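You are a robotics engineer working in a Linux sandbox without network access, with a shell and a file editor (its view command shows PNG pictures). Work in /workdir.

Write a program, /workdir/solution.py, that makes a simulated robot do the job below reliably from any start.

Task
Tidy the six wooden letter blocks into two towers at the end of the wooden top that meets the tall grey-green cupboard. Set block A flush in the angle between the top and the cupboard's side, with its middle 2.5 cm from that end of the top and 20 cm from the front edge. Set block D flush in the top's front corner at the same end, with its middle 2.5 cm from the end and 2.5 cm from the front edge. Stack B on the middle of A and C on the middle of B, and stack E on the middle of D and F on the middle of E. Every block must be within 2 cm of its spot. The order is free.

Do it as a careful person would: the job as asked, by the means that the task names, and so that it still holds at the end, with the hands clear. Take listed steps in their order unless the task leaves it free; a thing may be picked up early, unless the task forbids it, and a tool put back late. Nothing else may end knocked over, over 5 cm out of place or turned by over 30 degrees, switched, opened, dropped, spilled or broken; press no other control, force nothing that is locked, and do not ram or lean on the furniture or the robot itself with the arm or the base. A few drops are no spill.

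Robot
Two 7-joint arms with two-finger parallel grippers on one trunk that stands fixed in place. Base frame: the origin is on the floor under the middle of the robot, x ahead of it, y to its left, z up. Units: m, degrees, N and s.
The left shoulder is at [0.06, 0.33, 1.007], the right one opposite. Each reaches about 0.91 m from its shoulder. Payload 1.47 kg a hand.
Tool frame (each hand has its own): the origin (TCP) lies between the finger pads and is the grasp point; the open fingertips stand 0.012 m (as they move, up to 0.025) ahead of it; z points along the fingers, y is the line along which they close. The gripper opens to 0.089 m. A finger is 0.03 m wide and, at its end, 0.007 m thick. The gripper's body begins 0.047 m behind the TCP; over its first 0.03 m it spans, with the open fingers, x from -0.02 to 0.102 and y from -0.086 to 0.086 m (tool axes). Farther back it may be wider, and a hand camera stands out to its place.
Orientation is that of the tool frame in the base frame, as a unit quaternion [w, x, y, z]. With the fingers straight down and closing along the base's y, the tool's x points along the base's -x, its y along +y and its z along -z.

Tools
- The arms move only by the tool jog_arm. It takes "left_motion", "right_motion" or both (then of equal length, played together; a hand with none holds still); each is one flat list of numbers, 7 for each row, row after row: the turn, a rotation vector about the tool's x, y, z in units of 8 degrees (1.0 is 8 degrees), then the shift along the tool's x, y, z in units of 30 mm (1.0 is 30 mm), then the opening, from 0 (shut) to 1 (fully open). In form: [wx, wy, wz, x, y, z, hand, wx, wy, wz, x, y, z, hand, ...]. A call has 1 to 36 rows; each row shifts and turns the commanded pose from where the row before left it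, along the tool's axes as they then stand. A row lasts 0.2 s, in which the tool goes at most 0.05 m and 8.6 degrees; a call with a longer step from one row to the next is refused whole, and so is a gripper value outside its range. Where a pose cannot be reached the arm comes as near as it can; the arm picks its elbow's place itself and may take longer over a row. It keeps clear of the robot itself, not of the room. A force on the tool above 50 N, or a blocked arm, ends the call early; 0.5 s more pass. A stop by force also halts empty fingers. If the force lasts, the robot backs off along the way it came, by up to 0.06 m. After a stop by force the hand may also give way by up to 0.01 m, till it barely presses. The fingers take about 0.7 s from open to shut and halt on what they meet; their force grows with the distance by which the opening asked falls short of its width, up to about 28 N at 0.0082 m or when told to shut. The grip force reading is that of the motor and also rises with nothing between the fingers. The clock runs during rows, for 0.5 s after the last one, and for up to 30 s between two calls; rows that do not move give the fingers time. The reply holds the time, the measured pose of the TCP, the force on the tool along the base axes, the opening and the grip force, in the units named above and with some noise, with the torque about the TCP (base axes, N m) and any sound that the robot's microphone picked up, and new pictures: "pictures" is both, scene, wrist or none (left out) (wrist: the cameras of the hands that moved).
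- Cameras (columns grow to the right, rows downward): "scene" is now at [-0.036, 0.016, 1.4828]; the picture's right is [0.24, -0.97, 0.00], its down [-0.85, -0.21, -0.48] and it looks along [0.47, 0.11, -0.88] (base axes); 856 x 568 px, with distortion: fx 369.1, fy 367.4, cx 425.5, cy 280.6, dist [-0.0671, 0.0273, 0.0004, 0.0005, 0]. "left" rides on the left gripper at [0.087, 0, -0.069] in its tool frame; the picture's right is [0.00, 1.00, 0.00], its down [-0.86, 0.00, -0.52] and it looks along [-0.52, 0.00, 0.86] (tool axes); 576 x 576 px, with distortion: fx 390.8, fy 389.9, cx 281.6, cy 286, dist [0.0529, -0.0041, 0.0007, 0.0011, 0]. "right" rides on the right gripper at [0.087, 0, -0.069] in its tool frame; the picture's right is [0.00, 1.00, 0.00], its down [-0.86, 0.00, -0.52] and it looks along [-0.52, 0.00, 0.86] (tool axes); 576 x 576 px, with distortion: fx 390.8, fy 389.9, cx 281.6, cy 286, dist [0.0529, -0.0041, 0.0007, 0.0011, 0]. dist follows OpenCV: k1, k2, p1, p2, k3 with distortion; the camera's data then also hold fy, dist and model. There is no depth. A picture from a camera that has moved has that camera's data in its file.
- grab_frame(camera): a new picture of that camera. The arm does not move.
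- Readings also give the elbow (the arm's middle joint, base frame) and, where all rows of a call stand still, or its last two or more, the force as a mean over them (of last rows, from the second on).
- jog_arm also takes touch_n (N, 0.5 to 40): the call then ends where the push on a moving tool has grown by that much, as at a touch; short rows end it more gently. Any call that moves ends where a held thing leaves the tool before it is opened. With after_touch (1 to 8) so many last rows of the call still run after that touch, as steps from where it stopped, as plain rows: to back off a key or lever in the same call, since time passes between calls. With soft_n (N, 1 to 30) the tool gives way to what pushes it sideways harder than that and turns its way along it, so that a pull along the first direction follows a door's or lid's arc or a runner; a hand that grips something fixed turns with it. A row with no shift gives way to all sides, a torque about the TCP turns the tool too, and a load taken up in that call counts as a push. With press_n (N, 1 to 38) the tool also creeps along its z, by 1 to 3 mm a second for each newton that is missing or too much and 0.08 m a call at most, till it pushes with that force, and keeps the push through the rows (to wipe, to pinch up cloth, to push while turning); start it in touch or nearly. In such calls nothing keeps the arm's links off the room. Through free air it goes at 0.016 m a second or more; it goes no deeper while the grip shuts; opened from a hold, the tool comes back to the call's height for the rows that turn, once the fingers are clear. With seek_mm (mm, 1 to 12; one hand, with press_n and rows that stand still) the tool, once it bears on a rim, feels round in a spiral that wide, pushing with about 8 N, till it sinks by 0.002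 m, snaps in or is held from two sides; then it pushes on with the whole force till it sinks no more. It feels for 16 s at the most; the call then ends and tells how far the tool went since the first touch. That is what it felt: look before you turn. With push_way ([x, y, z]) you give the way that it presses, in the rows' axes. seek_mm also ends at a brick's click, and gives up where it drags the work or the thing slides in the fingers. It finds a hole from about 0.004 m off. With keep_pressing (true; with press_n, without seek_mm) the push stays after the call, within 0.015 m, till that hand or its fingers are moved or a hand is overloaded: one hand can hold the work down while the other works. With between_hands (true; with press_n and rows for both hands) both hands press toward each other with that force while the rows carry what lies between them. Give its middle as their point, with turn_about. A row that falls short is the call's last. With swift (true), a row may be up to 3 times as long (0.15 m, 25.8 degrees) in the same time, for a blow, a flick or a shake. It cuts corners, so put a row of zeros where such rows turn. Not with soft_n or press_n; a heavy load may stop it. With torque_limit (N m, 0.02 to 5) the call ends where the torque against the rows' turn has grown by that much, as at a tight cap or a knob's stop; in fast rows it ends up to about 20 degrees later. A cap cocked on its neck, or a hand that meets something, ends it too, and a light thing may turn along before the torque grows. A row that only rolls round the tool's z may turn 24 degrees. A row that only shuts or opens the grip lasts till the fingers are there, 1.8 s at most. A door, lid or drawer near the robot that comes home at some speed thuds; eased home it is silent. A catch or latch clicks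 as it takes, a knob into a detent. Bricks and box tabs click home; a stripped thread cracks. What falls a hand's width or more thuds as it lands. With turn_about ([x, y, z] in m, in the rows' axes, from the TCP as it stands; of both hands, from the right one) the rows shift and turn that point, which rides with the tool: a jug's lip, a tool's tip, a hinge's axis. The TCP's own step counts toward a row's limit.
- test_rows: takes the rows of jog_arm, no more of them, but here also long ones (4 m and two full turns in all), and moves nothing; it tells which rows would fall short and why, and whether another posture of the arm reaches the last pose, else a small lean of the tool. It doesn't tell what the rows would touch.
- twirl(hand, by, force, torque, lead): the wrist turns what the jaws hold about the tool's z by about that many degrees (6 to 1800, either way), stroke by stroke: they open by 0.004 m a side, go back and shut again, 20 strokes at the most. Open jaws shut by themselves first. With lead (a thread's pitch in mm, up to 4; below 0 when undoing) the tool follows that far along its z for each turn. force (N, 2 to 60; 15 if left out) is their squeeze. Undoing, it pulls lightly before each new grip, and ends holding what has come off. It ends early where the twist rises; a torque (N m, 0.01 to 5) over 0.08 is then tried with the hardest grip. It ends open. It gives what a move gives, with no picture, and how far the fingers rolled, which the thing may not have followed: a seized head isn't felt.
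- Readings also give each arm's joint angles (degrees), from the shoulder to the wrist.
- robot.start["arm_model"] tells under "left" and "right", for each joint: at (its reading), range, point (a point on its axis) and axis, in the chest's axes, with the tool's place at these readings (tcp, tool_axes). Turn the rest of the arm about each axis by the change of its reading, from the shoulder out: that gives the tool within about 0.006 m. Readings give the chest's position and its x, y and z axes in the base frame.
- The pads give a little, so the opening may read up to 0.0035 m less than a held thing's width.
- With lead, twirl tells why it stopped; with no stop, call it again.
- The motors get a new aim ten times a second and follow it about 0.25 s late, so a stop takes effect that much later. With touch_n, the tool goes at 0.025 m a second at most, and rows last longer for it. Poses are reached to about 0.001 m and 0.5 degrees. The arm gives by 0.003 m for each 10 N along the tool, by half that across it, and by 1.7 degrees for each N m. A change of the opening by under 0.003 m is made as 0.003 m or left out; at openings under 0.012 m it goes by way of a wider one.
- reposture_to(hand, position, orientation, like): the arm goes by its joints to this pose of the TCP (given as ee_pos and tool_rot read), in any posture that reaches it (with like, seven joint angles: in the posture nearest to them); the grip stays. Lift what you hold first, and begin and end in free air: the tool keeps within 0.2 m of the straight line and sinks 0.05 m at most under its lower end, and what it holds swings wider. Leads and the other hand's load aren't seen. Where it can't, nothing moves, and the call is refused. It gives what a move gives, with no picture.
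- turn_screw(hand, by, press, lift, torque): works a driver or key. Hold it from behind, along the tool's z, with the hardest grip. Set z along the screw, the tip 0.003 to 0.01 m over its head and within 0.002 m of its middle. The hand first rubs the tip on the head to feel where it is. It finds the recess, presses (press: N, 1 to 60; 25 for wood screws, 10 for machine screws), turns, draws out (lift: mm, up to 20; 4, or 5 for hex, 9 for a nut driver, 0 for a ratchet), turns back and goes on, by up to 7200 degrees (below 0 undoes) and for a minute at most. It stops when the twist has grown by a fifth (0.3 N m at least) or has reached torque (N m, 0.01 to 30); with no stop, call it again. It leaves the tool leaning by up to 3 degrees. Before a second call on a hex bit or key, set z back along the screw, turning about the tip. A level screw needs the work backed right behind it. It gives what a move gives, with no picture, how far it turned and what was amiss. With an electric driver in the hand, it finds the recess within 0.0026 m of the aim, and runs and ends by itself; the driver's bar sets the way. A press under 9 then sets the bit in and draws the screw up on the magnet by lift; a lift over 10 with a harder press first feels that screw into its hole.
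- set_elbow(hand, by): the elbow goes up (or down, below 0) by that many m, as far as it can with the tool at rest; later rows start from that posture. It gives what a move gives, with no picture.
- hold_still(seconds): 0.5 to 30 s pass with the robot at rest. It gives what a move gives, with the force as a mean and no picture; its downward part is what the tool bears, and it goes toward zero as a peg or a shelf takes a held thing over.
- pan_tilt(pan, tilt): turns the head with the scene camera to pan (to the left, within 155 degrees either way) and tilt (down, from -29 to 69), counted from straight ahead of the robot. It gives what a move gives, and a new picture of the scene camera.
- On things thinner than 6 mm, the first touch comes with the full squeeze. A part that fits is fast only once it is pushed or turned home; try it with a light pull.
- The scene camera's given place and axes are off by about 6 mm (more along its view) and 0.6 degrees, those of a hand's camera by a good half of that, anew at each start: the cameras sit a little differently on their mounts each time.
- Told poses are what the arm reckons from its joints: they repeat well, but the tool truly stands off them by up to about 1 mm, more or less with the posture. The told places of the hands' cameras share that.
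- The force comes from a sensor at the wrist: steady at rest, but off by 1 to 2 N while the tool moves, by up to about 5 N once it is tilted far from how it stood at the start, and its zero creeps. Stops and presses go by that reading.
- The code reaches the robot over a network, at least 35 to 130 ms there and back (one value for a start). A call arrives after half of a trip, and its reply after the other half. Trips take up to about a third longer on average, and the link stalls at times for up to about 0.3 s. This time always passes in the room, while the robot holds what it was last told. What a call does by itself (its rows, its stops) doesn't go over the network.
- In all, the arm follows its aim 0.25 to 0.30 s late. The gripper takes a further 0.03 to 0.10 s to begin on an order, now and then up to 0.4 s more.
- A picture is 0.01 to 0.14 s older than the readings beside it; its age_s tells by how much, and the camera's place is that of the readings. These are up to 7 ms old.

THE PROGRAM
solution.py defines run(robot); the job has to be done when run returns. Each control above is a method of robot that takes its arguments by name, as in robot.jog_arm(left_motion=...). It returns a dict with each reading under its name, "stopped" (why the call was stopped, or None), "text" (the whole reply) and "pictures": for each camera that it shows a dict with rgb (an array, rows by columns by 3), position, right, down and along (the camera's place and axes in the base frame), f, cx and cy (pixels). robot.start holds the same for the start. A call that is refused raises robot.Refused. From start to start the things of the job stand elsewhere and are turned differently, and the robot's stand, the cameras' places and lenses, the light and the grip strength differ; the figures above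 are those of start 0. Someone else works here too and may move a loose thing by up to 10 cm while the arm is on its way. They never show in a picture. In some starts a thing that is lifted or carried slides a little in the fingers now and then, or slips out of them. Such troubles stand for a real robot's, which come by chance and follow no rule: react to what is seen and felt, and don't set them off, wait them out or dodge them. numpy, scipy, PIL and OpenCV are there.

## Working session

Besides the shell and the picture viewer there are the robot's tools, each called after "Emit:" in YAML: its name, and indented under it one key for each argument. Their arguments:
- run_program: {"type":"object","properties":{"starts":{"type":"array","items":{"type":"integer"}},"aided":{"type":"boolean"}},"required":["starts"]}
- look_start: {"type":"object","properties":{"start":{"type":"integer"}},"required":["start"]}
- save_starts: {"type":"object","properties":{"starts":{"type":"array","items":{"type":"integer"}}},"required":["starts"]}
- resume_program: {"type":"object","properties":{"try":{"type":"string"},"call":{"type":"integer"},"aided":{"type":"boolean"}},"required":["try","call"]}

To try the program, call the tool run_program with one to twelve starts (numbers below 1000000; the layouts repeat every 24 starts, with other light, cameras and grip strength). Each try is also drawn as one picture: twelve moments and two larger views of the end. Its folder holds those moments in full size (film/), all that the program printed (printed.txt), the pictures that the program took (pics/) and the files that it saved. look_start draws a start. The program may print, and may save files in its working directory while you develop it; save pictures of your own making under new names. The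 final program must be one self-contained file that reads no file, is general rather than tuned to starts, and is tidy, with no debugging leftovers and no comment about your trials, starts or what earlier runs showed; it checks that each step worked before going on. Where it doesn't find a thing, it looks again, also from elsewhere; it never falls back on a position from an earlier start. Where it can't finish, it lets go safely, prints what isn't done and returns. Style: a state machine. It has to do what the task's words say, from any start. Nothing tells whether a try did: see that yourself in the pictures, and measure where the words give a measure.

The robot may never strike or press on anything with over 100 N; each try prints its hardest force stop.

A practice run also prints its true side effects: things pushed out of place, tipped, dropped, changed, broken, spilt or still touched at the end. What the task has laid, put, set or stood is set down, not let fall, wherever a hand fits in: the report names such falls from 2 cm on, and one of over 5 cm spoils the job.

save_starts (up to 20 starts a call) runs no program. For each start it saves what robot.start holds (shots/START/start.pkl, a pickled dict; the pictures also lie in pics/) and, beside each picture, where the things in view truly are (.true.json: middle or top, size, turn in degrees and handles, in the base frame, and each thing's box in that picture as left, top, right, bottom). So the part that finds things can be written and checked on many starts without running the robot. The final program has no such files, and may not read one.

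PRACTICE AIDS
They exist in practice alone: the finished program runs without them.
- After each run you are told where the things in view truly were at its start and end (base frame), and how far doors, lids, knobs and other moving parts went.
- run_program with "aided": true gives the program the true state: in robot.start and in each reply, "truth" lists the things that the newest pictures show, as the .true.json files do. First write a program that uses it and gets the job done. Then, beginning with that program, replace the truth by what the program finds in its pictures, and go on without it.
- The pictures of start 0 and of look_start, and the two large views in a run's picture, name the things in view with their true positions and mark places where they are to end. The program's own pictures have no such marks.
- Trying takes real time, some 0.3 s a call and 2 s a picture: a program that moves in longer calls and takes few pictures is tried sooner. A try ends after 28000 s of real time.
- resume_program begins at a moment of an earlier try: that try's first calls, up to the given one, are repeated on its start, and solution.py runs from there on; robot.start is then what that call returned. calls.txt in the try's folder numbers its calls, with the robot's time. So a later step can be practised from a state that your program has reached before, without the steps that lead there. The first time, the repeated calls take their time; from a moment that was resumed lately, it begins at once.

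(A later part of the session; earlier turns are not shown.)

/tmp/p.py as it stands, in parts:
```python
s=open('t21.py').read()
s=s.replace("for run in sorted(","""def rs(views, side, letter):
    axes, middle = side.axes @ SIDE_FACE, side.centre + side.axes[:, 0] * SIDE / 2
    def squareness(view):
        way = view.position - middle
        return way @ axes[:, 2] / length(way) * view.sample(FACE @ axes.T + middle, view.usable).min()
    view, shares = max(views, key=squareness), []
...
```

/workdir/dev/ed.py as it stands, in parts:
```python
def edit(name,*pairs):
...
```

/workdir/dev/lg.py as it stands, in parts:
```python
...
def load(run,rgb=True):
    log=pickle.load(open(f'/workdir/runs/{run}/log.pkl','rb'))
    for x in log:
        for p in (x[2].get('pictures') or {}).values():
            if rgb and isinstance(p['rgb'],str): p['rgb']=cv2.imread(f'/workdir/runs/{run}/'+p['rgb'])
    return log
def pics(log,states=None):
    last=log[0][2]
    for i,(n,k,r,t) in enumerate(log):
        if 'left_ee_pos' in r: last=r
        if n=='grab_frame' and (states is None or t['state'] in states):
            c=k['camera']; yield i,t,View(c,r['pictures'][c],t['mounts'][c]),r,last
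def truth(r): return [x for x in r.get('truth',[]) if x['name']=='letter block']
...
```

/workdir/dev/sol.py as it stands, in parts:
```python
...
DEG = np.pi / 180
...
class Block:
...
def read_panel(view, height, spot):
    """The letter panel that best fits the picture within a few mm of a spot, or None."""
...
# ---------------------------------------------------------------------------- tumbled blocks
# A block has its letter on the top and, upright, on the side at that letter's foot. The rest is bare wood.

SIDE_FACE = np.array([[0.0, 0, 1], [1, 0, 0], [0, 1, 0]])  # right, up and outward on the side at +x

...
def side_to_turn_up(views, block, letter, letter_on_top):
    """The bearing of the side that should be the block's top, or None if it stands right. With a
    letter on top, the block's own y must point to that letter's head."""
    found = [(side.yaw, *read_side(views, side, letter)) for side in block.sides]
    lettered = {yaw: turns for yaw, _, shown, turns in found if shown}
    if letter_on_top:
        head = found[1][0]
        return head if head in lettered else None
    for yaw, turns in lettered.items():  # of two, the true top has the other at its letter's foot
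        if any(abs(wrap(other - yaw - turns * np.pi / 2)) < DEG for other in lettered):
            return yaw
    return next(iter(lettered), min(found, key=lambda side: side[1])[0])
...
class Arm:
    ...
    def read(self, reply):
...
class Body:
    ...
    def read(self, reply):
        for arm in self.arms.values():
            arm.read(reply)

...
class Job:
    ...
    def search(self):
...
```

```bash
cd /workdir; cat dev/src/70_job.py | head -330
```

```text
# ---------------------------------------------------------------------------- the job

TOLERANCE = 0.008     # a block farther than this from its target is set again
NEIGHBOURLY = 0.12    # blocks this near each other may be in the hand's way
MOVES_PER_BLOCK = 24  # moves begun for one block before it is left
MOST_STEPS = 600      # states passed before the job is given up
LOOK_HEIGHT = 0.17    # least height of a hand over the top while it looks around
OPEN_AIR = (0.10, 0.35, 0.0)         # over this point of the top either arm has room all round
PLAY_AREA = (0.17, 0.30, 0.0), 0.33  # middle and reach, on the top, of where blocks are sought
# Points over the top that each hand looks straight down on, for the edges and the other things.
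OVERHEAD_VIEWS = {"right": [(0.27, 0.24, SIDE), (0.08, 0.12, 0.0)],
                  "left": [(0.27, 0.38, 2 * SIDE), (0.16, 0.48, 2 * SIDE), (0.08, 0.58, SIDE)]}
SEARCH_PLACES = [(0.12, 0.15, SIDE), (0.15, 0.36, SIDE), (0.28, 0.25, SIDE), (0.15, 0.55, SIDE)]


class State(Enum):
    FIND_TOP = auto()  # the top's height and corner, roughly
    SURVEY = auto()    # cameras, edges, blocks and other things, closely
    CHOOSE = auto()    # the next block, and how to move it
    APPROACH = auto()  # go above the block and look again
    GRASP = auto()
    CARRY = auto()
    SET_DOWN = auto()
    CHECK = auto()     # see where the block has come to stand
    PUT_AWAY = auto()  # the block in the hand can't go to its target: find it another place
    DROPPED = auto()   # the block has slipped out of the hand, or is left where it touches down
    SEARCH = auto()    # look around for blocks whose place isn't known
    INSPECT = auto()   # see which way up a block lies that may have tumbled
    REVIEW = auto()    # look at the finished towers
    FINISH = auto()    # let go, clear the hands and report
    END = auto()


class Job:
    """The state machine. Each state is the method of that name, which returns the next state."""

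    def __init__(self, robot):
        self.robot, self.body = robot, Body(robot)
        self.arms = list(self.body.arms.values())
        self.busy = None        # the arm that is away from its parking place
        self.room = None
        self.overview = None    # the head's picture of the top
        self.blocks = {}        # where the blocks are believed to be
        self.last_seen = {}     # where blocks were before they were lost
        self.mirages = []       # outlines that proved not to be blocks
        self.settled = set()    # blocks that the hand has set down
        self.tumbled = set()    # blocks that may lie another way up than is known
        self.lying = {}         # for blocks that lie wrongly, the bearing of the side to turn up
        self.left = {}          # blocks that are given up, with the reason
        self.tries = Counter()  # moves begun, by block
        self.move = None
        self.failed = []        # moves that didn't work out
        self.setbacks = 0       # times that the block in the hand couldn't be set down
        self.trouble = None     # why the job as a whole ends early

    def run(self):
        state = State.FIND_TOP
        for step in itertools.count():
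            if step == MOST_STEPS:
                state = self.give_up("it takes too many steps")
            try:
                state = getattr(self, state.name.lower())()
            except self.robot.Refused as refusal:
                state = self.give_up(f"a move was refused ({refusal})")
            if state is State.END:
                return

    def give_up(self, trouble):
        self.trouble = trouble
        return State.FINISH

    # What is known.

    def target(self, letter):
        if letter in SUPPORTS:
            return Block(self.blocks[SUPPORTS[letter]].centre + UP * SIDE, self.room.yaw)
        return Block(self.room.spot(letter), self.room.yaw)

    def ready_for(self, letter):
        return letter not in SUPPORTS or self.in_place(SUPPORTS[letter])

    def in_place(self, letter):
        return (letter in self.blocks and letter in self.settled and self.ready_for(letter)
                and length(self.blocks[letter].centre - self.target(letter).centre) < TOLERANCE)

    def covered(self, block):
        return any(other.above(block) for other in self.blocks.values())

    def forget(self, letter):
        if letter in self.blocks:
            self.last_seen[letter] = self.blocks.pop(letter)

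    def planner(self, letter, without=()):
        blocks = {name: block for name, block in self.blocks.items() if name not in without}
        return Planner(self.arms, self.busy, self.room, blocks, letter, self.failed)

    @property
    def legs(self):
        """A planner for the legs of the move that is under way."""
        return Planner(self.arms, self.busy, self.room, self.blocks, self.move.letter, self.failed, slack=0.002)

    def letters_in(self, view, levels):
        """The blocks whose letters a picture shows: at these levels, or where they are expected."""
        middle, reach = self.room.to_base(PLAY_AREA[0]), PLAY_AREA[1]
        seen = {}
        for level in levels:
            for sighting in find_panels(view, self.room.height + SIDE * (level + 1), middle, reach):
                supported = any(map(sighting.block.above, self.blocks.values()))
                if level == 0 or supported and sighting.letter not in self.blocks:
                    seen[sighting.letter] = sighting.block
        for letter, block in self.blocks.items():
            sighting = read_panel(view, block.top, block.centre[:2])
            if sighting and sighting.clear and sighting.letter == letter:
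                seen[letter] = sighting.block
            elif letter in seen and is_side_of(view, seen[letter], block):
                del seen[letter]
        return seen

    def observe(self, view, focus=None, levels=(0,)):
        """Take in a picture. The block in `focus` is measured anew, others only if they have
        moved. Returns the blocks seen, and those that have moved."""
        seen = self.letters_in(view, levels)
        if focus in self.blocks and focus not in seen:
            block = recognise(view, self.blocks[focus], focus)
            if block and not any(map(block.overlaps, seen.values())):
                seen[focus] = block
        moved = {letter for letter, block in seen.items()
                 if letter not in self.blocks or block.differs(self.blocks[letter])}
        self.blocks.update({letter: seen[letter] for letter in seen if letter in moved or letter == focus})
        for letter, block in list(self.blocks.items()):
            if letter not in seen and any(block.above(other) or block.overlaps(other)
                                          for other in seen.values()):
                self.forget(letter)
        return set(seen), moved

    def find_bare_block(self, views):
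        """A block with no letter on top, on the wooden top or on another block; or None."""
        def possible(centres):
            local = self.room.to_top(centres)
            free = self.room.clutter_distance(local.reshape(-1, 3)).reshape(local.shape[:2]) > 0.01
            for block in [*self.blocks.values(), *self.mirages]:
                free &= length(centres - block.centre) > 0.035
            return free & (local[..., :2].min(axis=-1) > 0)

        areas = [(self.room.to_base(PLAY_AREA[0]) + UP * SIDE / 2, PLAY_AREA[1])]
        areas += [(block.centre + UP * SIDE, SIDE / 2) for block in self.blocks.values()]
        return first(find_bare_top(views, *area, possible) for area in areas)

    # Getting about with an empty hand.

    def parking_pose(self, arm, height):
        place = arm.shoulder[:2] + [0.22, np.copysign(0.12, arm.shoulder[1])]
        return arm.hanging_at(np.array([*place, height + 0.22]))

    def pilot(self, arm):
        return Pilot(arm, self.room, self.blocks.values(), self.body.openings[arm.hand])

    def go_to(self, arm, pose):
        """Returns whether the hand got there."""
        route = self.pilot(arm).travel(arm.here, pose)
        return bool(route) and self.body.drive(arm, route.poses)

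    def straighten(self):
        """Work twists the upper arm. Where that stands upright, it can be turned back on the spot."""
        arm = self.busy
        if arm and abs(arm.joints[2]) > 45 * DEG:
            outward = -arm.homeward(self.room.to_base(OPEN_AIR))
            if self.go_to(arm, arm.hanging_at(arm.shoulder + outward * UPRIGHT_REACH + UP * 0.06)):
                self.body.raise_elbow(arm)
                self.body.untwist(arm)

    def park(self):
        """Take the busy arm out of the other's way and raise its elbow. Returns whether it got there."""
        if self.busy:
            self.straighten()
            if not self.go_to(self.busy, self.parking_pose(self.busy, self.room.height)):
                return False
            self.body.raise_elbow(self.busy)
        self.busy = None
        return True

    def engage(self, arm):
        """Make this arm the busy one, if the other can be parked."""
        if arm is self.busy or self.park():
            self.busy = arm
        return arm is self.busy

    def look_at(self, arm, point, roll, lean=-28 * DEG):
        """A picture of a point, or of as near it as this arm gets with that roll; or None."""
        if not self.engage(arm):
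            return None
        pilot = Pilot(arm, self.room, self.blocks.values(), FULL_OPENING)
        heading = bearing(point - arm.shoulder) + roll
        home, off_cupboard = arm.homeward(point), yawed(self.room.yaw)[:, 1]
        shifts = lattice(np.arange(0, 0.3, 0.03), [0, 0.04, 0.08, 0.12]).reshape(-1, 2) @ [home, off_cupboard]
        for shift in sorted(shifts, key=length):
            pose = arm.looking_at(point + shift, heading, lean * np.cos(roll), 0.27)
            pose = pose.at_height(max(pose.position[2], self.room.height + LOOK_HEIGHT))
            route = pilot.travel(arm.here, pose)
            if route:
                self.body.drive(arm, route.poses, FULL_OPENING)
                return self.body.view(arm.hand)
        return None

    def look_around(self, arm, point):
        """Pictures of a point from four sides."""
        rolls = arm.in_turn(np.array([135, 45, -45, -135]) * DEG)
        return filter(None, (self.look_at(arm, point, roll) for roll in rolls))

    def look_at_sides(self, arm, block):
        """Pictures that show a block's top, each with another of its sides."""
        views = []
        for roll in arm.in_turn([arm.roll(block.centre, side.yaw) for side in block.sides]):
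            before = block.centre + yawed(bearing(block.centre - arm.shoulder) + roll)[:, 0] * 0.08
            views.append(self.look_at(arm, before, np.clip(roll, -EASY_ROLL, EASY_ROLL), lean=0.0))
        return [view for view in views if view and view.shows(block.centre)]

    def arms_for(self, point):
        """Both arms, the handier for this point first."""
        return sorted(self.arms, key=lambda arm: length(point - arm.shoulder) - 0.1 * (arm is self.busy))

    def rise(self, arm, z):
        """Go up to a height: drawn back where the reach needs that, else as far as the arm gets."""
        pilot, straight_up = self.pilot(arm), arm.pose.at_height(max(z, arm.pose.position[2]))
        goal = pilot.above(arm.pose, z - arm.pose.position[2])
        route = goal and pilot.straight(arm.here, goal)
        poses = route.poses if route else list(filter(arm.reaches, between(arm.pose, straight_up)))
        self.body.drive(arm, poses)

    def lower(self, arm, z):
        """Go down slowly until something is touched, to this height at most."""
        self.body.drive(arm, between(arm.pose, arm.pose.at_height(z), step=0.0015), touch_n=2.5)

    def look_again(self, letter):
        """The block's place counts as known only if the busy hand's camera now shows it."""
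        seen, _ = self.observe(self.body.view(self.busy.hand), focus=letter)
        if letter not in seen:
            self.forget(letter)
        return State.CHOOSE

    # The states.

    def find_top(self):
        body, pairs, height = self.body, [], None
        views = {arm.hand: body.view(arm.hand, self.robot.start) for arm in self.arms}
        for shift in ([-0.07, 0, 0], [0, 0.05, 0.03], [0.07, 0, 0.03]):
            for arm in self.arms:
                body.drive(arm, between(arm.pose, arm.pose.shifted(np.array(shift))))
                pairs.append((views[arm.hand], body.view(arm.hand)))
                views[arm.hand] = pairs[-1][1]
            height = find_height(pairs)
            if height:
                break
        else:
            return self.give_up("the wooden top was not found")
        for arm in self.arms:
            body.drive(arm, between(arm.pose, facing_like(self.parking_pose(arm, height), arm.pose)))
            body.raise_elbow(arm)
        for pan, tilt in ((0, 48), (-15, 42), (15, 55)):
            self.overview = body.view_from_head(pan, tilt)
            self.room = find_corner(self.overview, height)
            front = self.room and find_cupboard_front(self.overview, self.room)
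            if front is not None:
                self.room.cupboard_front = front
                break
        return State.SURVEY if self.room else self.give_up("the top's corner was not found")

    def survey(self):
        room, views, records = self.room, [], []
        middle, reach = room.to_base(PLAY_AREA[0]), PLAY_AREA[1]
        for offset in ([0, 0, 0], [-0.04, -0.08, 0], [0.04, 0.06, 0]):
            for arm in self.arms[::-1]:
                new = list(self.look_around(arm, room.to_base(np.add([0.15, 0.33, SIDE], offset))))
                roll = np.copysign(45 * DEG, arm.roll(arm.pose.position, arm.pose.heading))
                new += filter(None, (self.look_at(arm, room.to_base(np.add(place, offset)), roll)
                                     for place in OVERHEAD_VIEWS[arm.hand]))
                records += [(view, sighting) for view in new
                            for sighting in find_panels(view, room.height + SIDE, middle, reach)]
                views += new
            if any(sum(view.camera == hand for view, _ in records) < 8 for hand in HANDS):
                continue
            height, misfit = calibrate(records, {hand: self.body.mounts[hand] for hand in HANDS}, room.height)
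            edges = fit_edges(views, Room([*room.corner[:2], height], room.yaw))
            if edges and misfit < 1.5:
                break
        else:
            return self.give_up("the top and the blocks could not be measured")
        edges.cupboard_front = room.cupboard_front + edges.to_top(room.corner)[0]
        self.room = edges
        self.blocks = agreed_blocks(records, height)
        self.room.gaps = map_clutter([self.overview, *views], self.room, self.blocks.values())
        return State.CHOOSE

    def choose(self):
        wanted = [letter for letter in LETTERS if letter not in self.left]
        if any(letter not in self.blocks for letter in wanted):
            return State.SEARCH
        if self.tumbled & self.blocks.keys():
            return State.INSPECT
        letter = first(name for name in wanted if self.ready_for(name) and not self.in_place(name))
        if letter is None:
            return State.REVIEW
        self.tries[letter] += 1
        if self.tries[letter] > MOVES_PER_BLOCK:
            self.left[letter] = "it could not be brought to its spot"
            return State.CHOOSE
        self.straighten()
        self.move = self.plan_for(letter)
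        if self.move:
            return State.APPROACH
        if self.busy or self.failed:
            self.park()
            self.failed.clear()
        else:
            self.left[letter] = "there is no safe way to move it"
        return State.CHOOSE

    def plan_for(self, letter):
        """The next move for a block: its own, or one that makes room for it."""
        source, target, planner = self.blocks[letter], self.target(letter), self.planner(letter)
        loose = {name: block for name, block in self.blocks.items()
                 if name != letter and not self.in_place(name)}
        in_the_way = [name for name, block in loose.items()
                      if block.above(source) or block.apart(target) < 1.5 * SIDE]
        if not in_the_way:
            righting = letter in self.lying and self.tries[letter] < MOVES_PER_BLOCK // 2
            move = (righting and planner.plan_righting(source.facing(self.lying[letter]))
                    or planner.plan_toward(source, target))
            if move:
                return move
```

```bash
cd /workdir; cat dev/src/70_job.py | tail -n +331
```

```text
            near = [name for name, block in loose.items()
                    if min(block.apart(source), block.apart(target)) < NEIGHBOURLY]
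            if near and self.planner(letter, without=near).plan_toward(source, target):
                in_the_way = near
        for name in sorted(in_the_way, key=lambda name: loose[name].apart(source)):
            planner = self.planner(name)
            places = [place for place in planner.free_places(loose[name], loose[name])
                      if min(place.apart(source), place.apart(target)) > NEIGHBOURLY + 0.005]
            move = not self.covered(loose[name]) and planner.plan_aside(loose[name], places)
            if move:
                return move
        return None

    def approach(self):
        move, arm = self.move, self.move.arm
        route = self.engage(arm) and self.legs.to_block(arm, arm.here, move.grip, move.source)
        if not (route and self.body.drive(arm, route.poses, move.grip.opening)):
            self.failed.append(move)
            return State.CHOOSE
        seen, moved = self.observe(self.body.view(arm.hand), focus=move.letter)
        # A block that a search has just found where it was lost is only hidden from here.
        hidden = move.letter in self.last_seen and not self.last_seen[move.letter].differs(move.source)
        if move.letter not in self.blocks or not (move.letter in seen or hidden):
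            self.forget(move.letter)
            return State.SEARCH
        if moved:
            return State.CHOOSE
        move.source = self.blocks[move.letter].facing(move.source.yaw)
        return State.GRASP

    def grasp(self):
        move, arm = self.move, self.move.arm
        route = self.legs.onto_block(arm, arm.here, move.grip, move.source)
        if route and self.body.drive(arm, route.poses, touch_n=4):
            self.body.drive(arm, [], 0.0)
            if arm.holds_block and arm.width < move.grip.width + 0.003:
                self.settled.discard(move.letter)
                self.setbacks = 0
                return State.CARRY
            self.body.drive(arm, [], move.grip.opening)
        self.failed.append(move)
        self.rise(arm, move.source.centre[2] + LOOK_RISE)
        return self.look_again(move.letter)

    def carry(self):
        move, arm = self.move, self.move.arm
        route = self.legs.to_target(arm, arm.here, move.release, move.target)
        arrived = route and self.body.drive(arm, route.poses)
        if not arm.holds_block:
            return State.DROPPED
        return State.SET_DOWN if arrived else State.PUT_AWAY

    def set_down(self):
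        move, arm = self.move, self.move.arm
        support = SUPPORTS.get(move.letter) if move.target.top > self.room.height + 1.5 * SIDE else None
        if support:
            self.observe(self.body.view(arm.hand), focus=support)
            if not self.in_place(support):
                return State.PUT_AWAY
            move.target = replace(move.target, centre=self.target(move.letter).centre)
        route = self.legs.onto_target(arm, arm.here, move.release, move.target)
        if not route:
            return State.PUT_AWAY
        rest = route.end.position[2] - NEARLY_DOWN
        if self.body.drive(arm, route.poses, touch_n=4) and arm.holds_block:
            self.lower(arm, rest - 0.008)
        if not arm.holds_block:
            return State.DROPPED
        early = arm.pose.position[2] - rest  # by how much the block has slid down in the fingers
        if not -0.006 < early < SIDE - 0.003:
            self.forget(support)
            return State.DROPPED if self.setbacks and early > 0 else State.PUT_AWAY
        self.body.drive(arm, [], move.grip.opening)
        self.blocks[move.letter] = move.target
        self.settled.add(move.letter)
        if self.lying.pop(move.letter, None) is not None and not self.in_place(move.letter):
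            self.tumbled.add(move.letter)
        return State.CHECK

    def check(self):
        move, arm = self.move, self.move.arm
        route = self.legs.off_block(arm, arm.here, move.release, move.target)
        if not (route and self.body.drive(arm, route.poses)):
            self.rise(arm, move.target.centre[2] + LOOK_RISE)
        return self.look_again(move.letter)

    def put_away(self):
        move, arm = self.move, self.move.arm
        self.failed.append(replace(move))
        self.setbacks += 1
        place = self.setbacks <= 3 and self.planner(move.letter).place_for_held(move)
        if place:
            move.target = place
            return State.CARRY
        self.lower(arm, self.room.height)
        return State.DROPPED

    def dropped(self):
        move, arm = self.move, self.move.arm
        self.forget(move.letter)
        self.last_seen[move.letter] = Block(arm.pose.position, 0.0)
        self.tumbled.add(move.letter)
        self.body.drive(arm, [], move.grip.opening)
        self.rise(arm, self.room.height + LOOK_HEIGHT)
        return self.look_again(move.letter)

    def search(self):
        def missing():
            return [letter for letter in LETTERS if letter not in self.blocks and letter not in self.left]

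        places = [self.room.to_base([*self.room.to_top(self.last_seen[letter].centre)[:2], SIDE])
                  for letter in missing() if letter in self.last_seen]
        for place in [*places, *self.room.to_base(SEARCH_PLACES)]:
            for arm in self.arms_for(place):
                views = []
                for view in self.look_around(arm, place):
                    self.observe(view, levels=(0, 1, 2))
                    views.append(view)
                    if not missing():
                        return State.CHOOSE
                bare = self.find_bare_block(views)
                if bare:
                    self.tumbled.add(missing()[0])
                    self.blocks[missing()[0]] = bare
                    return State.INSPECT
        self.left.update({letter: "it was not found" for letter in missing()})
        return State.CHOOSE

    def inspect(self):
        letter = min(self.tumbled & self.blocks.keys())
        self.tumbled.discard(letter)
        self.lying.pop(letter, None)
        middle, views = self.blocks[letter].centre, []
        for arm in self.arms_for(middle):
            if len(views) < 4:
                views += self.look_at_sides(arm, self.blocks[letter])
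        on_top = first(self.letters_in(view, levels=(0,)).get(letter) for view in views)
        for view in views:
            self.observe(view)
        self.forget(letter)
        block = on_top or find_bare_top(views, middle, 0.015)
        if not block or any(map(block.overlaps, self.blocks.values())):
            self.mirages.append(self.last_seen[letter])
            return State.CHOOSE
        self.blocks[letter] = block
        side = side_to_turn_up(views, block, letter, bool(on_top))
        if side is not None:
            self.lying[letter] = side
        return State.CHOOSE

    def review(self):
        for tower in TOWERS:
            letter = first(filter(self.in_place, tower[::-1]))
            if letter is None:
                continue
            point = self.blocks[letter].centre + UP * SIDE / 2
            arms = sorted(self.arms, key=lambda arm: arm is not self.busy)
            views = itertools.chain.from_iterable(self.look_around(arm, point) for arm in arms)
            if not any(letter in self.observe(view, focus=letter)[0] for view in views):
                self.forget(letter)
            if not self.in_place(letter):
                return State.CHOOSE
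        return State.FINISH

    def finish(self):
        with suppress(self.robot.Refused):
            if self.busy and self.busy.holds_block:
                self.lower(self.busy, self.room.height)
                self.body.drive(self.busy, [], self.move.grip.opening)
                self.rise(self.busy, self.room.height + LOOK_HEIGHT)
            self.park()
        undone = [letter for letter in LETTERS if not self.in_place(letter)]
        for letter in undone:
            reason = self.left.get(letter) or self.trouble or "the block under it is not in place"
            print(f"Not done: block {letter}, because {reason}.")
        if not undone:
            print("Both towers stand.")
        return State.END


def run(robot):
    Job(robot).run()
```

```bash
cd /workdir; cat runs/025_start55/printed.txt | sed -n 1,60p; cat dev/lg.py; cat dev/trace.py; ls runs/025_start55 | head -80 | tr '\n' ' '
```

```text
room [ 0.4066 -0.2223  0.8504] 0.08 0.113 ABCDEF
38 A:l l26 h-180>90 
   [51 untwist l [-72, -10, 90]>[0, -10, 22] 2s]
51 B:l l26 h90>90 
61 C:l l40 h0>90 
67 set_down>PUT_AWAY
67 put_away>CARRY
72 B:l l40 h89>90 
82 C:l l40 h90>90 
93 D:l l0 h-90>-180 
104 E:l l0 h144>90 
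116 F:l l0 h140>90 
Both towers stand.
cpu 52
import sys,pickle; sys.path.insert(0,'/workdir/dev')
from sol import *; from mont import mont
np.set_printoptions(precision=4, suppress=True, linewidth=200)
def load(run,rgb=True):
    log=pickle.load(open(f'/workdir/runs/{run}/log.pkl','rb'))
    for x in log:
        for p in (x[2].get('pictures') or {}).values():
            if rgb and isinstance(p['rgb'],str): p['rgb']=cv2.imread(f'/workdir/runs/{run}/'+p['rgb'])
    return log
def pics(log,states=None):
    last=log[0][2]
    for i,(n,k,r,t) in enumerate(log):
        if 'left_ee_pos' in r: last=r
        if n=='grab_frame' and (states is None or t['state'] in states):
            c=k['camera']; yield i,t,View(c,r['pictures'][c],t['mounts'][c]),r,last
def truth(r): return [x for x in r.get('truth',[]) if x['name']=='letter block']
def bgr(v): return v.rgb[...,::-1].astype(np.uint8).copy()
def survey_of(run):
    log=load(run); M={h:np.zeros(6) for h in (*HANDS,'scene')}
    V=[View(v.camera,v.picture,M[v.camera]) for i,t,v,r,_ in pics(log,('survey',))]
    over=[v for i,t,v,r,_ in pics(log,('find_top',)) if v.camera=='scene'][-1]
    c,y,f=next(t['room'] for i,t,*_ in pics(log,('survey',))); room=Room(c,y); room.cupboard_front=f
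    rec=[(v,s) for v in V for s in find_panels(v,c[2]+.04,room.to_base([.17,.3,0]),.33)]
    h,e=calibrate(rec,{k:M[k] for k in HANDS},c[2]); room.corner[2]=h
    B={}
    for v,s in rec:
        a=read_panel(v,h+.04,v.lift(s.pixel[None],h+.04)[0,:2])
        if a and a.clear: B[a.letter]=a.block
    return over,V,room,B
def held_truth(log):
    """for pictures with a block in hand: true offset in the tool (mm) minus nominal, and tilt"""
    for i,t,v,r,last in pics(log,('grasp','set_down')):
        m=t['move']; h=m[1]
        if not .035<last[h+'_grip_width']<.044: continue
        w,*q=last[h+'_tool_rot']; R=Rotation.from_quat([*q,w]).as_matrix(); p=np.array(last[h+'_ee_pos'])
        T=truth(r)
        if not T: continue
        x=min(T,key=lambda x:length(np.array(x['centre'])-p))
        if length(np.array(x['centre'])-p)>.04: continue
        yield i,t,v,R,p,x,((np.array(x['centre'])-p)@R-m[3])*1000
def job_at(run,call):
    """arms, room, blocks, tag as they stood at that call"""
    log=load(run,False); t=log[call][3]; st=log[0][2]
    arms=[Arm(h,st) for h in HANDS]; last=[x[2] for x in log[:call+1] if 'left_ee_pos' in x[2]][-1]
    for a in arms: a.read(last)
    room=Room(*t['room'][:2]); room.cupboard_front=t['room'][2]; room.gaps=pickle.load(open(f'/workdir/runs/{run}/gaps.pkl','rb'))
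    return arms,room,{k:Block(*v) for k,v in t['blocks'].items()},t

# ---- practice-only trace
def _trace():
    def wrapstate(name):
        f = getattr(Job, name)
        def g(self):
            LOG.tag = lambda: dict(state=name, move=self.move and (self.move.letter, self.move.arm.hand, self.move.grip.lean, self.move.grip.offset.copy(), self.move.source.centre.copy(), self.move.source.yaw, self.move.target.centre.copy(), self.move.target.yaw),
                                   blocks={k: (b.centre.copy(), b.yaw) for k, b in self.blocks.items()}, mounts={k: v.copy() for k, v in self.body.mounts.items()},
                                   room=self.room and (self.room.corner.copy(), self.room.yaw, self.room.cupboard_front))
            nxt = f(self)
            m = self.move
            if name == 'choose' and nxt is State.APPROACH:
                print('%d %s:%s l%d%s h%d>%d %s' % (LOG.n, m.letter, m.arm.hand[0], round(m.grip.lean / DEG), 'TIP' if m.grip is not m.release else 'k%d' % round(m.grip.askew / DEG) if m.grip.askew else '', round(wrap(m.source.yaw) / DEG), round(wrap(m.target.yaw) / DEG), '' if self.room.to_top(m.target.centre)[1] < .06 else m.target.centre.round(3)))
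            elif name == 'inspect':
                print(LOG.n, 'inspect', {k: round(wrap(v) / DEG) for k, v in self.lying.items()}, len(self.mirages))
            elif name == 'survey' and self.room:
                pickle.dump(self.room.gaps, open('gaps.pkl', 'wb'))
                print('room', self.room.corner, round(self.room.yaw / DEG, 2), round(self.room.cupboard_front, 3), ''.join(sorted(self.blocks)))
            elif (name, nxt.name) not in (('find_top', 'SURVEY'), ('approach', 'GRASP'), ('grasp', 'CARRY'), ('carry', 'SET_DOWN'), ('set_down', 'CHECK'), ('check', 'CHOOSE'), ('choose', 'REVIEW'), ('review', 'FINISH'), ('finish', 'END')):
                print('%d %s>%s' % (LOG.n, name, nxt.name))
            if name == 'put_away':
                LOG.aways = LOG.__dict__.get('aways', 0) + 1
                if LOG.aways > 3: return State.END
            return nxt
        setattr(Job, name, g)
    for s in State:
        if hasattr(Job, s.name.lower()): wrapstate(s.name.lower())
_trace()
calls.txt f000_left.png f000_right.png f000_scene.png f002_left.png f004_right.png f009_scene.png f010_scene.png f012_right.png f014_right.png f016_right.png f018_right.png f020_right.png f022_right.png f026_left.png f028_left.png f030_left.png f032_left.png f034_left.png f036_left.png f038_left.png f040_left.png f048_left.png f053_left.png f057_left.png f061_left.png f063_left.png f067_left.png f072_left.png f074_left.png f078_left.png f082_left.png f084_left.png f088_left.png f093_left.png f096_left.png f104_left.png f107_left.png f111_left.png f116_left.png f118_left.png f122_left.png f127_left.png f129_left.png f131_left.png film film.png gaps.pkl log.pkl pics printed.txt solution.py 
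```

```bash
cd /workdir; sed -n 296,345p dev/src/60_hands.py | head -5; grep -n "TIPPING_GRIPS = " -A42 dev/src/50_arm.py; cat dev/t22.py; cat dev/ed.py; cat dev/mk.sh dev/build.sh
```

```text
303:TIPPING_GRIPS = [[Grip(lean * DEG, np.array([0, 0, 0.022])) for lean in pair]
304-                 for pair in ((40, -50), (-50, 40), (33, -57), (-57, 33))]
305-
306-
307-@dataclass
308-class Move:
309-    """One block's way from `source` to `target`. The camera is over their sides at +x."""
310-    letter: str
311-    arm: Arm
312-    grip: Grip
313-    source: Block
314-    release: Grip
315-    target: Block
316-
317-    def turns(self, block):
318-        """Where this move leaves a block that stands at its source."""
319-        return Block(self.target.centre, block.yaw + self.target.yaw - self.source.yaw)
320-
321-    def like(self, other):
322-        return ((self.letter, self.arm, self.grip) == (other.letter, other.arm, other.grip)
323-                and abs(wrap(self.source.yaw - other.source.yaw)) < 20 * DEG
324-                and not self.source.differs(other.source))
325-
326-
327-def facing_like(pose, other):
328-    """The pose with its heading unwound to lie nearest the other's."""
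329-    return replace(pose, heading=other.heading + wrap(pose.heading - other.heading))
330-
331-
332-def entries(grasp):
333-    """The poses from which open fingers go straight to a grasp: from above, or along the fingers."""
334-    return grasp.shifted(UP * FINGER_RISE), grasp.shifted(-grasp.axes[:, 2] * 0.055)
335-
336-
337-class Planner:
338-    """Chooses the arm, the grip and the routes for moving one block among the others."""
339-
340-    def __init__(self, arms, busy, room, blocks, letter, failed, slack=0.0):
341-        self.arms, self.busy, self.room, self.slack = arms, busy, room, slack
342-        self.letter, self.failed = letter, failed
343-        self.others = [block for name, block in blocks.items() if name != letter]
344-        self.takings = {}  # the routes onto the block that have been sought
345-
"""replay inspections: python3 t21.py prefixes"""
import sys,os; sys.path.insert(0,'/workdir/dev')
from lg import *
def rs(views, side, letter):
    axes, middle = side.axes @ SIDE_FACE, side.centre + side.axes[:, 0] * SIDE / 2
    def squareness(view):
        way = view.position - middle
        return way @ axes[:, 2] / length(way) * view.sample(FACE @ axes.T + middle, view.usable).min()
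    view, shares = max(views, key=squareness), []
    for k, x, y in itertools.product(range(4), *[(-0.0015, 0, 0.0015)] * 2):
        points = (FACE @ yawed(k * np.pi / 2).T + [x, y, 0]) @ axes.T + middle
        face = fine_pattern(view.sample(points, view.hues)).reshape(-1, 3)
        shares.append(np.sum((PATTERNS[letter].T @ face) ** 2) / (np.sum(face ** 2) + 0.01))
    return '%d/%d'%(squareness(view)*100,max(shares)*100)
for run in sorted(os.listdir('/workdir/runs')):
    if not run.startswith(tuple(sys.argv[1:])) or not os.path.exists(f'/workdir/runs/{run}/gaps.pkl'): continue
    if 'inspect' not in open(f'/workdir/runs/{run}/printed.txt').read(): continue
    log=load(run); groups=[]
    for i,t,v,r,last in pics(log):
        if t['state']!='inspect': groups.append([]); continue
        if not groups: groups.append([])
        groups[-1].append((i,t,v,r))
    for g in filter(None,groups):
        i,t=g[0][:2]; L=t['move'] and t['move'][0]
        if L not in t['blocks']: continue
        J=Job.__new__(Job); J.room=Room(*t['room'][:2]); J.blocks={k:Block(*v) for k,v in t['blocks'].items()}
        mid=J.blocks[L].centre; views=[x[2] for x in g if x[2].shows(mid)]
        T=[y for x in g for y in truth(x[3]) if length(np.array(y['centre'])-mid)<.03]
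        on=first(J.letters_in(v,(0,)).get(L) for v in views)
        b=on or find_bare_top(views,mid,.015)
        s=b and side_to_turn_up(views,b,L,bool(on))
        print(run,i,L,len(g),len(views),'top' if on else 'bare' if b else 'none','side',s and round(wrap(s)/DEG),'| tilt',T and T[0].get('tilt'),'err',b and T and ((b.centre-T[0]['centre'])[:2]*1000).round(), b and ' '.join(rs(views,x,L) for x in b.sides))
def edit(name,*pairs):
    p='/workdir/dev/src/'+name; s=open(p).read()
    for a,b in pairs:
        if isinstance(a,tuple):
            i=s.index(a[0]); j=s.index(a[1],i) if a[1] else len(s); s=s[:i]+b+s[j:]
        else:
            assert a in s,(name,a); s=s.replace(a,b)
    open(p,'w').write(s)
#!/bin/bash
cd /workdir; bash dev/build.sh; cat dev/sol.py "$@" dev/trace.py dev/wrap.py > solution.py; python3 -m py_compile solution.py
#!/bin/bash
cd /workdir; cat dev/src/*.py > dev/sol.py
```

```bash
cd /workdir; cat > dev/t23.py <<'E'
import sys; sys.path.insert(0,'/workdir/dev')
from lg import *
log=load('025_start55')
for i,t,v,r,last in pics(log):
    if i in (57,61,67,72,74,78,82,88):
        T=truth(r)
        print(i,t['state'],[ (np.round(x['centre'],4).tolist(),x.get('turn'),x.get('tilt')) for x in T if x['centre'][1]<-.15])
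        print('   ',{k:(b[0].round(4).tolist(),round(b[1]/DEG)) for k,b in t['blocks'].items() if k in 'AB'})
        B=Block(*t['blocks']['B']); s=read_panel(v,B.top,B.centre[:2])
        print('   ',s and (s.letter,s.block.centre,round(s.quality,2),round(s.legibility,2),round(s.size,3),s.clear))
ims=[cv2.imread(f'/workdir/runs/025_start55/f{n:03d}_left.png') for n in (61,67,72,88)]
cv2.imwrite('/tmp/a.png',np.vstack([np.hstack(ims[:2]),np.hstack(ims[2:])])[...,::-1])
E
OMP_NUM_THREADS=1 python3 dev/t23.py
```

```text
57 set_down [([0.607, -0.196, 0.87], None, 0), ([0.607, -0.196, 0.93], None, 22)]
    {'A': ([0.6069, -0.1955, 0.8704], 0), 'B': ([0.5994, 0.06, 0.8704], 90)}
    None
61 check [([0.607, -0.198, 0.87], None, 0), ([0.607, -0.204, 0.91], None, 0)]
    {'A': ([0.6069, -0.1955, 0.8704], 0), 'B': ([0.6069, -0.1955, 0.9104], 90)}
    ('B', array([ 0.6062, -0.2028,  0.9104]), np.float32(0.76), np.float64(0.89), np.float64(0.964), np.True_)
67 set_down [([0.607, -0.198, 0.87], None, 0), ([0.607, -0.204, 0.91], None, 0), ([0.606, -0.202, 0.97], None, 7)]
    {'A': ([0.6069, -0.1955, 0.8704], 0), 'B': ([0.6062, -0.2028, 0.9104], 90)}
    ('B', array([ 0.606 , -0.2039,  0.9104]), np.float32(0.68), np.float64(0.89), np.float64(0.991), np.True_)
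72 check [([0.607, -0.198, 0.87], None, 0), ([0.607, -0.204, 0.91], None, 0)]
    {'A': ([0.6069, -0.1955, 0.8704], 0), 'B': ([0.606, -0.2039, 0.9104], 89)}
    None
74 approach [([0.607, -0.198, 0.87], None, 0), ([0.607, -0.204, 0.91], None, 0)]
    {'A': ([0.6069, -0.1955, 0.8704], 0), 'B': ([0.606, -0.2039, 0.9104], 89)}
    ('B', array([ 0.606 , -0.2038,  0.9104]), np.float32(0.74), np.float64(0.9), np.float64(0.968), np.True_)
78 set_down [([0.607, -0.198, 0.87], None, 0), ([0.606, -0.196, 0.935], None, 3)]
    {'A': ([0.6069, -0.1955, 0.8704], 0), 'B': ([0.606, -0.2038, 0.9104], 90)}
    None
82 check [([0.607, -0.198, 0.87], None, 0), ([0.607, -0.199, 0.91], None, 0)]
    {'A': ([0.6067, -0.198, 0.8704], 0), 'B': ([0.6067, -0.198, 0.9104], 90)}
    ('B', array([ 0.6069, -0.1992,  0.9104]), np.float32(0.76), np.float64(0.89), np.float64(0.967), np.True_)
88 set_down [([0.607, -0.198, 0.87], None, 0), ([0.607, -0.199, 0.91], None, 0), ([0.607, -0.201, 0.99], None, 0)]
    {'A': ([0.6067, -0.198, 0.8704], 0), 'B': ([0.6069, -0.1992, 0.9104], 90)}
    ('B', array([ 0.6067, -0.1986,  0.9104]), np.float32(0.75), np.float64(0.89), np.float64(0.966), np.True_)
```

View /tmp/a.png

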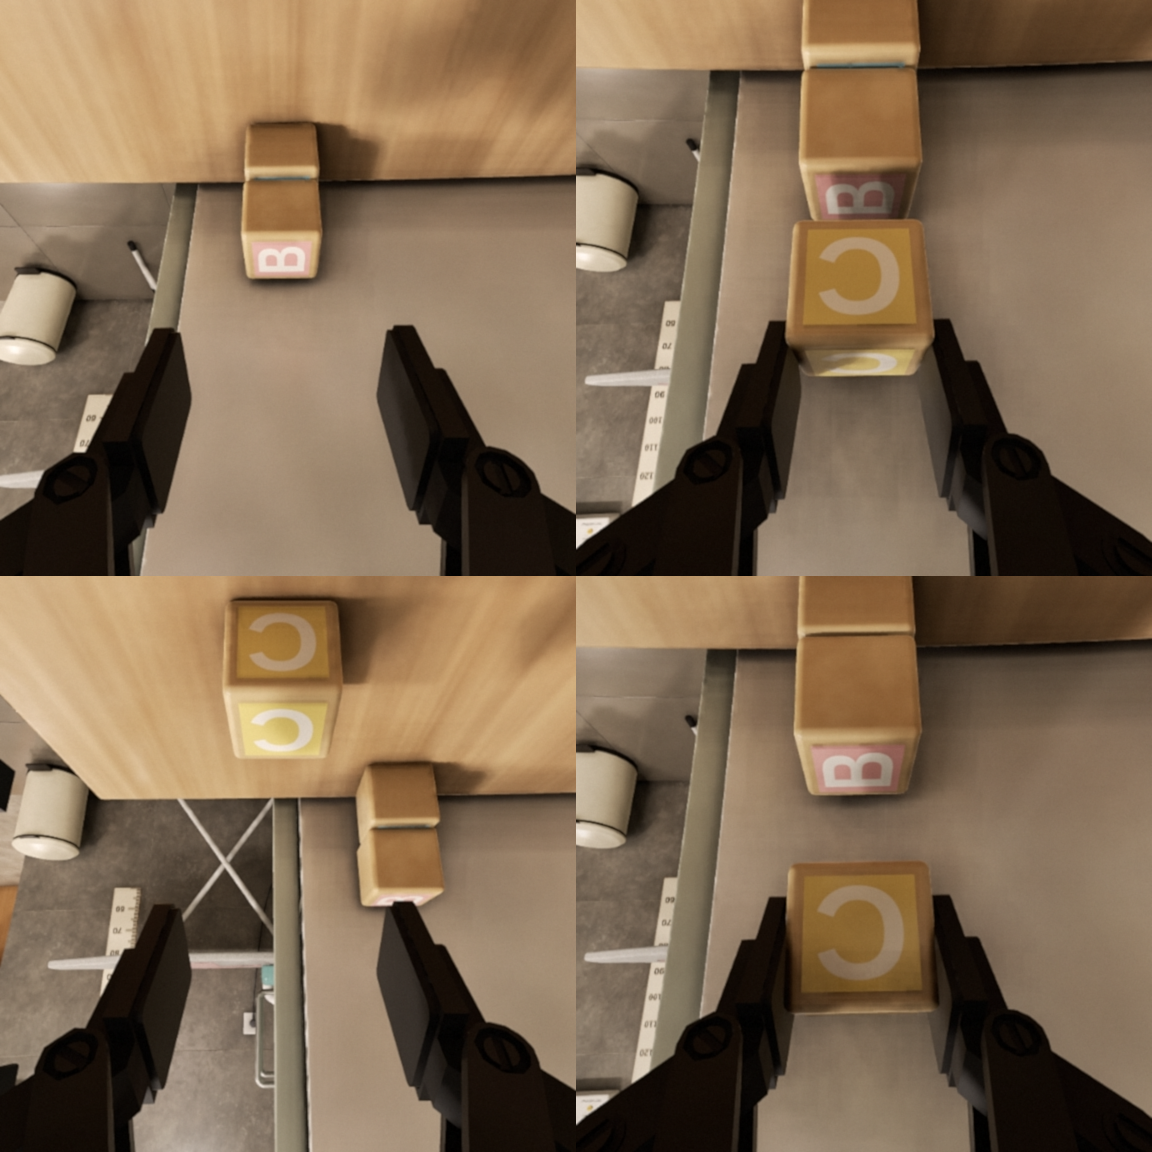

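```bash
cd /workdir; cp -r dev/src /tmp/src_b4; cat > /tmp/e1.py <<'E'
import sys; sys.path.insert(0,'/workdir/dev')
from ed import edit
edit('30_bare.py',
 ('''        head = found[1][0]
        return head if head in lettered else None
''','''        (head, head_faced, *_), (foot, foot_faced, *_) = found[1], found[3]
        foot_bare = foot not in lettered and foot_faced > 0.35
        return head if head in lettered or foot_bare and head_faced < 0.3 else None
'''),
 ('''# A block has its letter on the top and, upright, on the side at that letter's foot. The rest is bare wood.

''','''
# A block has its letter on the top and, upright, on the side at that letter's foot. The rest is bare.
'''))
E
python3 /tmp/e1.py; bash dev/build.sh; awk 'length>105{print FILENAME":"FNR": "length": "$0}' dev/src/*.py
cat > dev/lint.py <<'E'
import ast,re,sys
src=open('/workdir/dev/sol.py').read(); t=ast.parse(src)
defs=set()
for n in ast.walk(t):
    if isinstance(n,(ast.FunctionDef,ast.ClassDef)): defs.add(n.name)
    elif isinstance(n,ast.alias): defs.add(n.asname or n.name)
    elif isinstance(n,ast.Name) and isinstance(n.ctx,ast.Store): defs.add(n.id)
    elif isinstance(n,ast.Attribute) and isinstance(n.ctx,ast.Store): defs.add(n.attr)
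    elif isinstance(n,ast.arg): defs.add(n.arg)
used={n.id for n in ast.walk(t) if isinstance(n,ast.Name) and isinstance(n.ctx,ast.Load)}|{n.attr for n in ast.walk(t) if isinstance(n,ast.Attribute) and isinstance(n.ctx,ast.Load)}
print('unused',sorted(defs-used))
import builtins
print('undefined',sorted({n.id for n in ast.walk(t) if isinstance(n,ast.Name) and isinstance(n.ctx,ast.Load)}-defs-set(dir(builtins))))
for f in ast.walk(t):
    if isinstance(f,ast.FunctionDef):
        st={n.id for n in ast.walk(f) if isinstance(n,ast.Name) and isinstance(n.ctx,ast.Store)}|{a.arg for a in f.args.args}
        ld={n.id for n in ast.walk(f) if isinstance(n,ast.Name) and isinstance(n.ctx,ast.Load)}
        u=st-ld-{'_','self','cls'}
        if u: print(f.name,u)
L=src.split('\n')
for i,l in enumerate(L):
    if l.startswith('# -----') and (L[i-1] or L[i-2] or not L[i-3] or L[i+1]): print('spacing',i+1,l[-25:])
    if l!=l.rstrip(): print('trailing',i+1)
    if re.match(r'(def|class|@)',l) and not L[i-1].startswith('@') and not L[i-2].startswith('# ---') and (L[i-1] or L[i-2] or not L[i-3]): print('gap',i+1,l)
print([l for l in L if re.search(r'truth|open\(|pickle|trial|start \d|debug|TODO|print',l)])
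E
python3 dev/lint.py
```

```text
dev/src/30_bare.py:14: 108:         shown = ndimage.minimum_filter(view.sample(grid, view.usable) > 0.99, 2 * span - 3, mode="constant")
dev/src/30_bare.py:34: 110:             found.append((scores.max(), Block(centres[np.unravel_index(scores.argmax(), scores.shape)], yaw)))
dev/src/45_survey.py:65: 112:         taken &= view.sample(cells, cv2.erode(clear_to, None, iterations=doubt)) < length(cells - view.position)
dev/src/50_arm.py:250: 112:                     stops[1:1] = [Pose(place, stop.heading, stop.lean * self.loaded).at_height(stop.position[2])
dev/src/50_arm.py:300: 121:                    for lean, depth in ((40, 0.027), (-38, 0.027), (-50, 0.016), (-50, 0.027), (-58, 0.027), (-66, 0.027))
dev/src/50_arm.py:490: 106:                 options += self.options(arm, grip, grasps, grip, self.settings(arm, grip, target, twists))
dev/src/50_arm.py:495: 106:         grid = flat_grid(np.arange(0.07, 0.25, 0.03), np.arange(0.13, 0.5, 0.03), SIDE / 2).reshape(-1, 3)
dev/src/50_arm.py:540: 109:         """A Move that turns a block's side at +x up, or else takes it to where that can be done; or None."""
dev/src/60_hands.py:28: 106:         """Turn an upright upper arm about itself to the middle of its range, and tip it back a little."""
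dev/src/70_job.py:100: 112:         return Planner(self.arms, self.busy, self.room, self.blocks, self.move.letter, self.failed, slack=0.002)
dev/src/70_job.py:129: 107:         self.blocks.update({letter: seen[letter] for letter in seen if letter in moved or letter == focus})
dev/src/70_job.py:195: 110:         shifts = lattice(np.arange(0, 0.3, 0.03), [0, 0.04, 0.08, 0.12]).reshape(-1, 2) @ [home, off_cupboard]
dev/src/70_job.py:282: 110:             height, misfit = calibrate(records, {hand: self.body.mounts[hand] for hand in HANDS}, room.height)
dev/src/70_job.py:439: 106:             return [letter for letter in LETTERS if letter not in self.blocks and letter not in self.left]
unused ['_', '__init__', 'approach', 'check', 'choose', 'dropped', 'find_top', 'finish', 'inspect', 'put_away', 'review', 'search', 'set_down', 'survey']
undefined ['refusal']
spacing 435 ---------------- the room
spacing 1192 --------------- the robot
['            print(f"Not done: block {letter}, because {reason}.")', '            print("Both towers stand.")']
```

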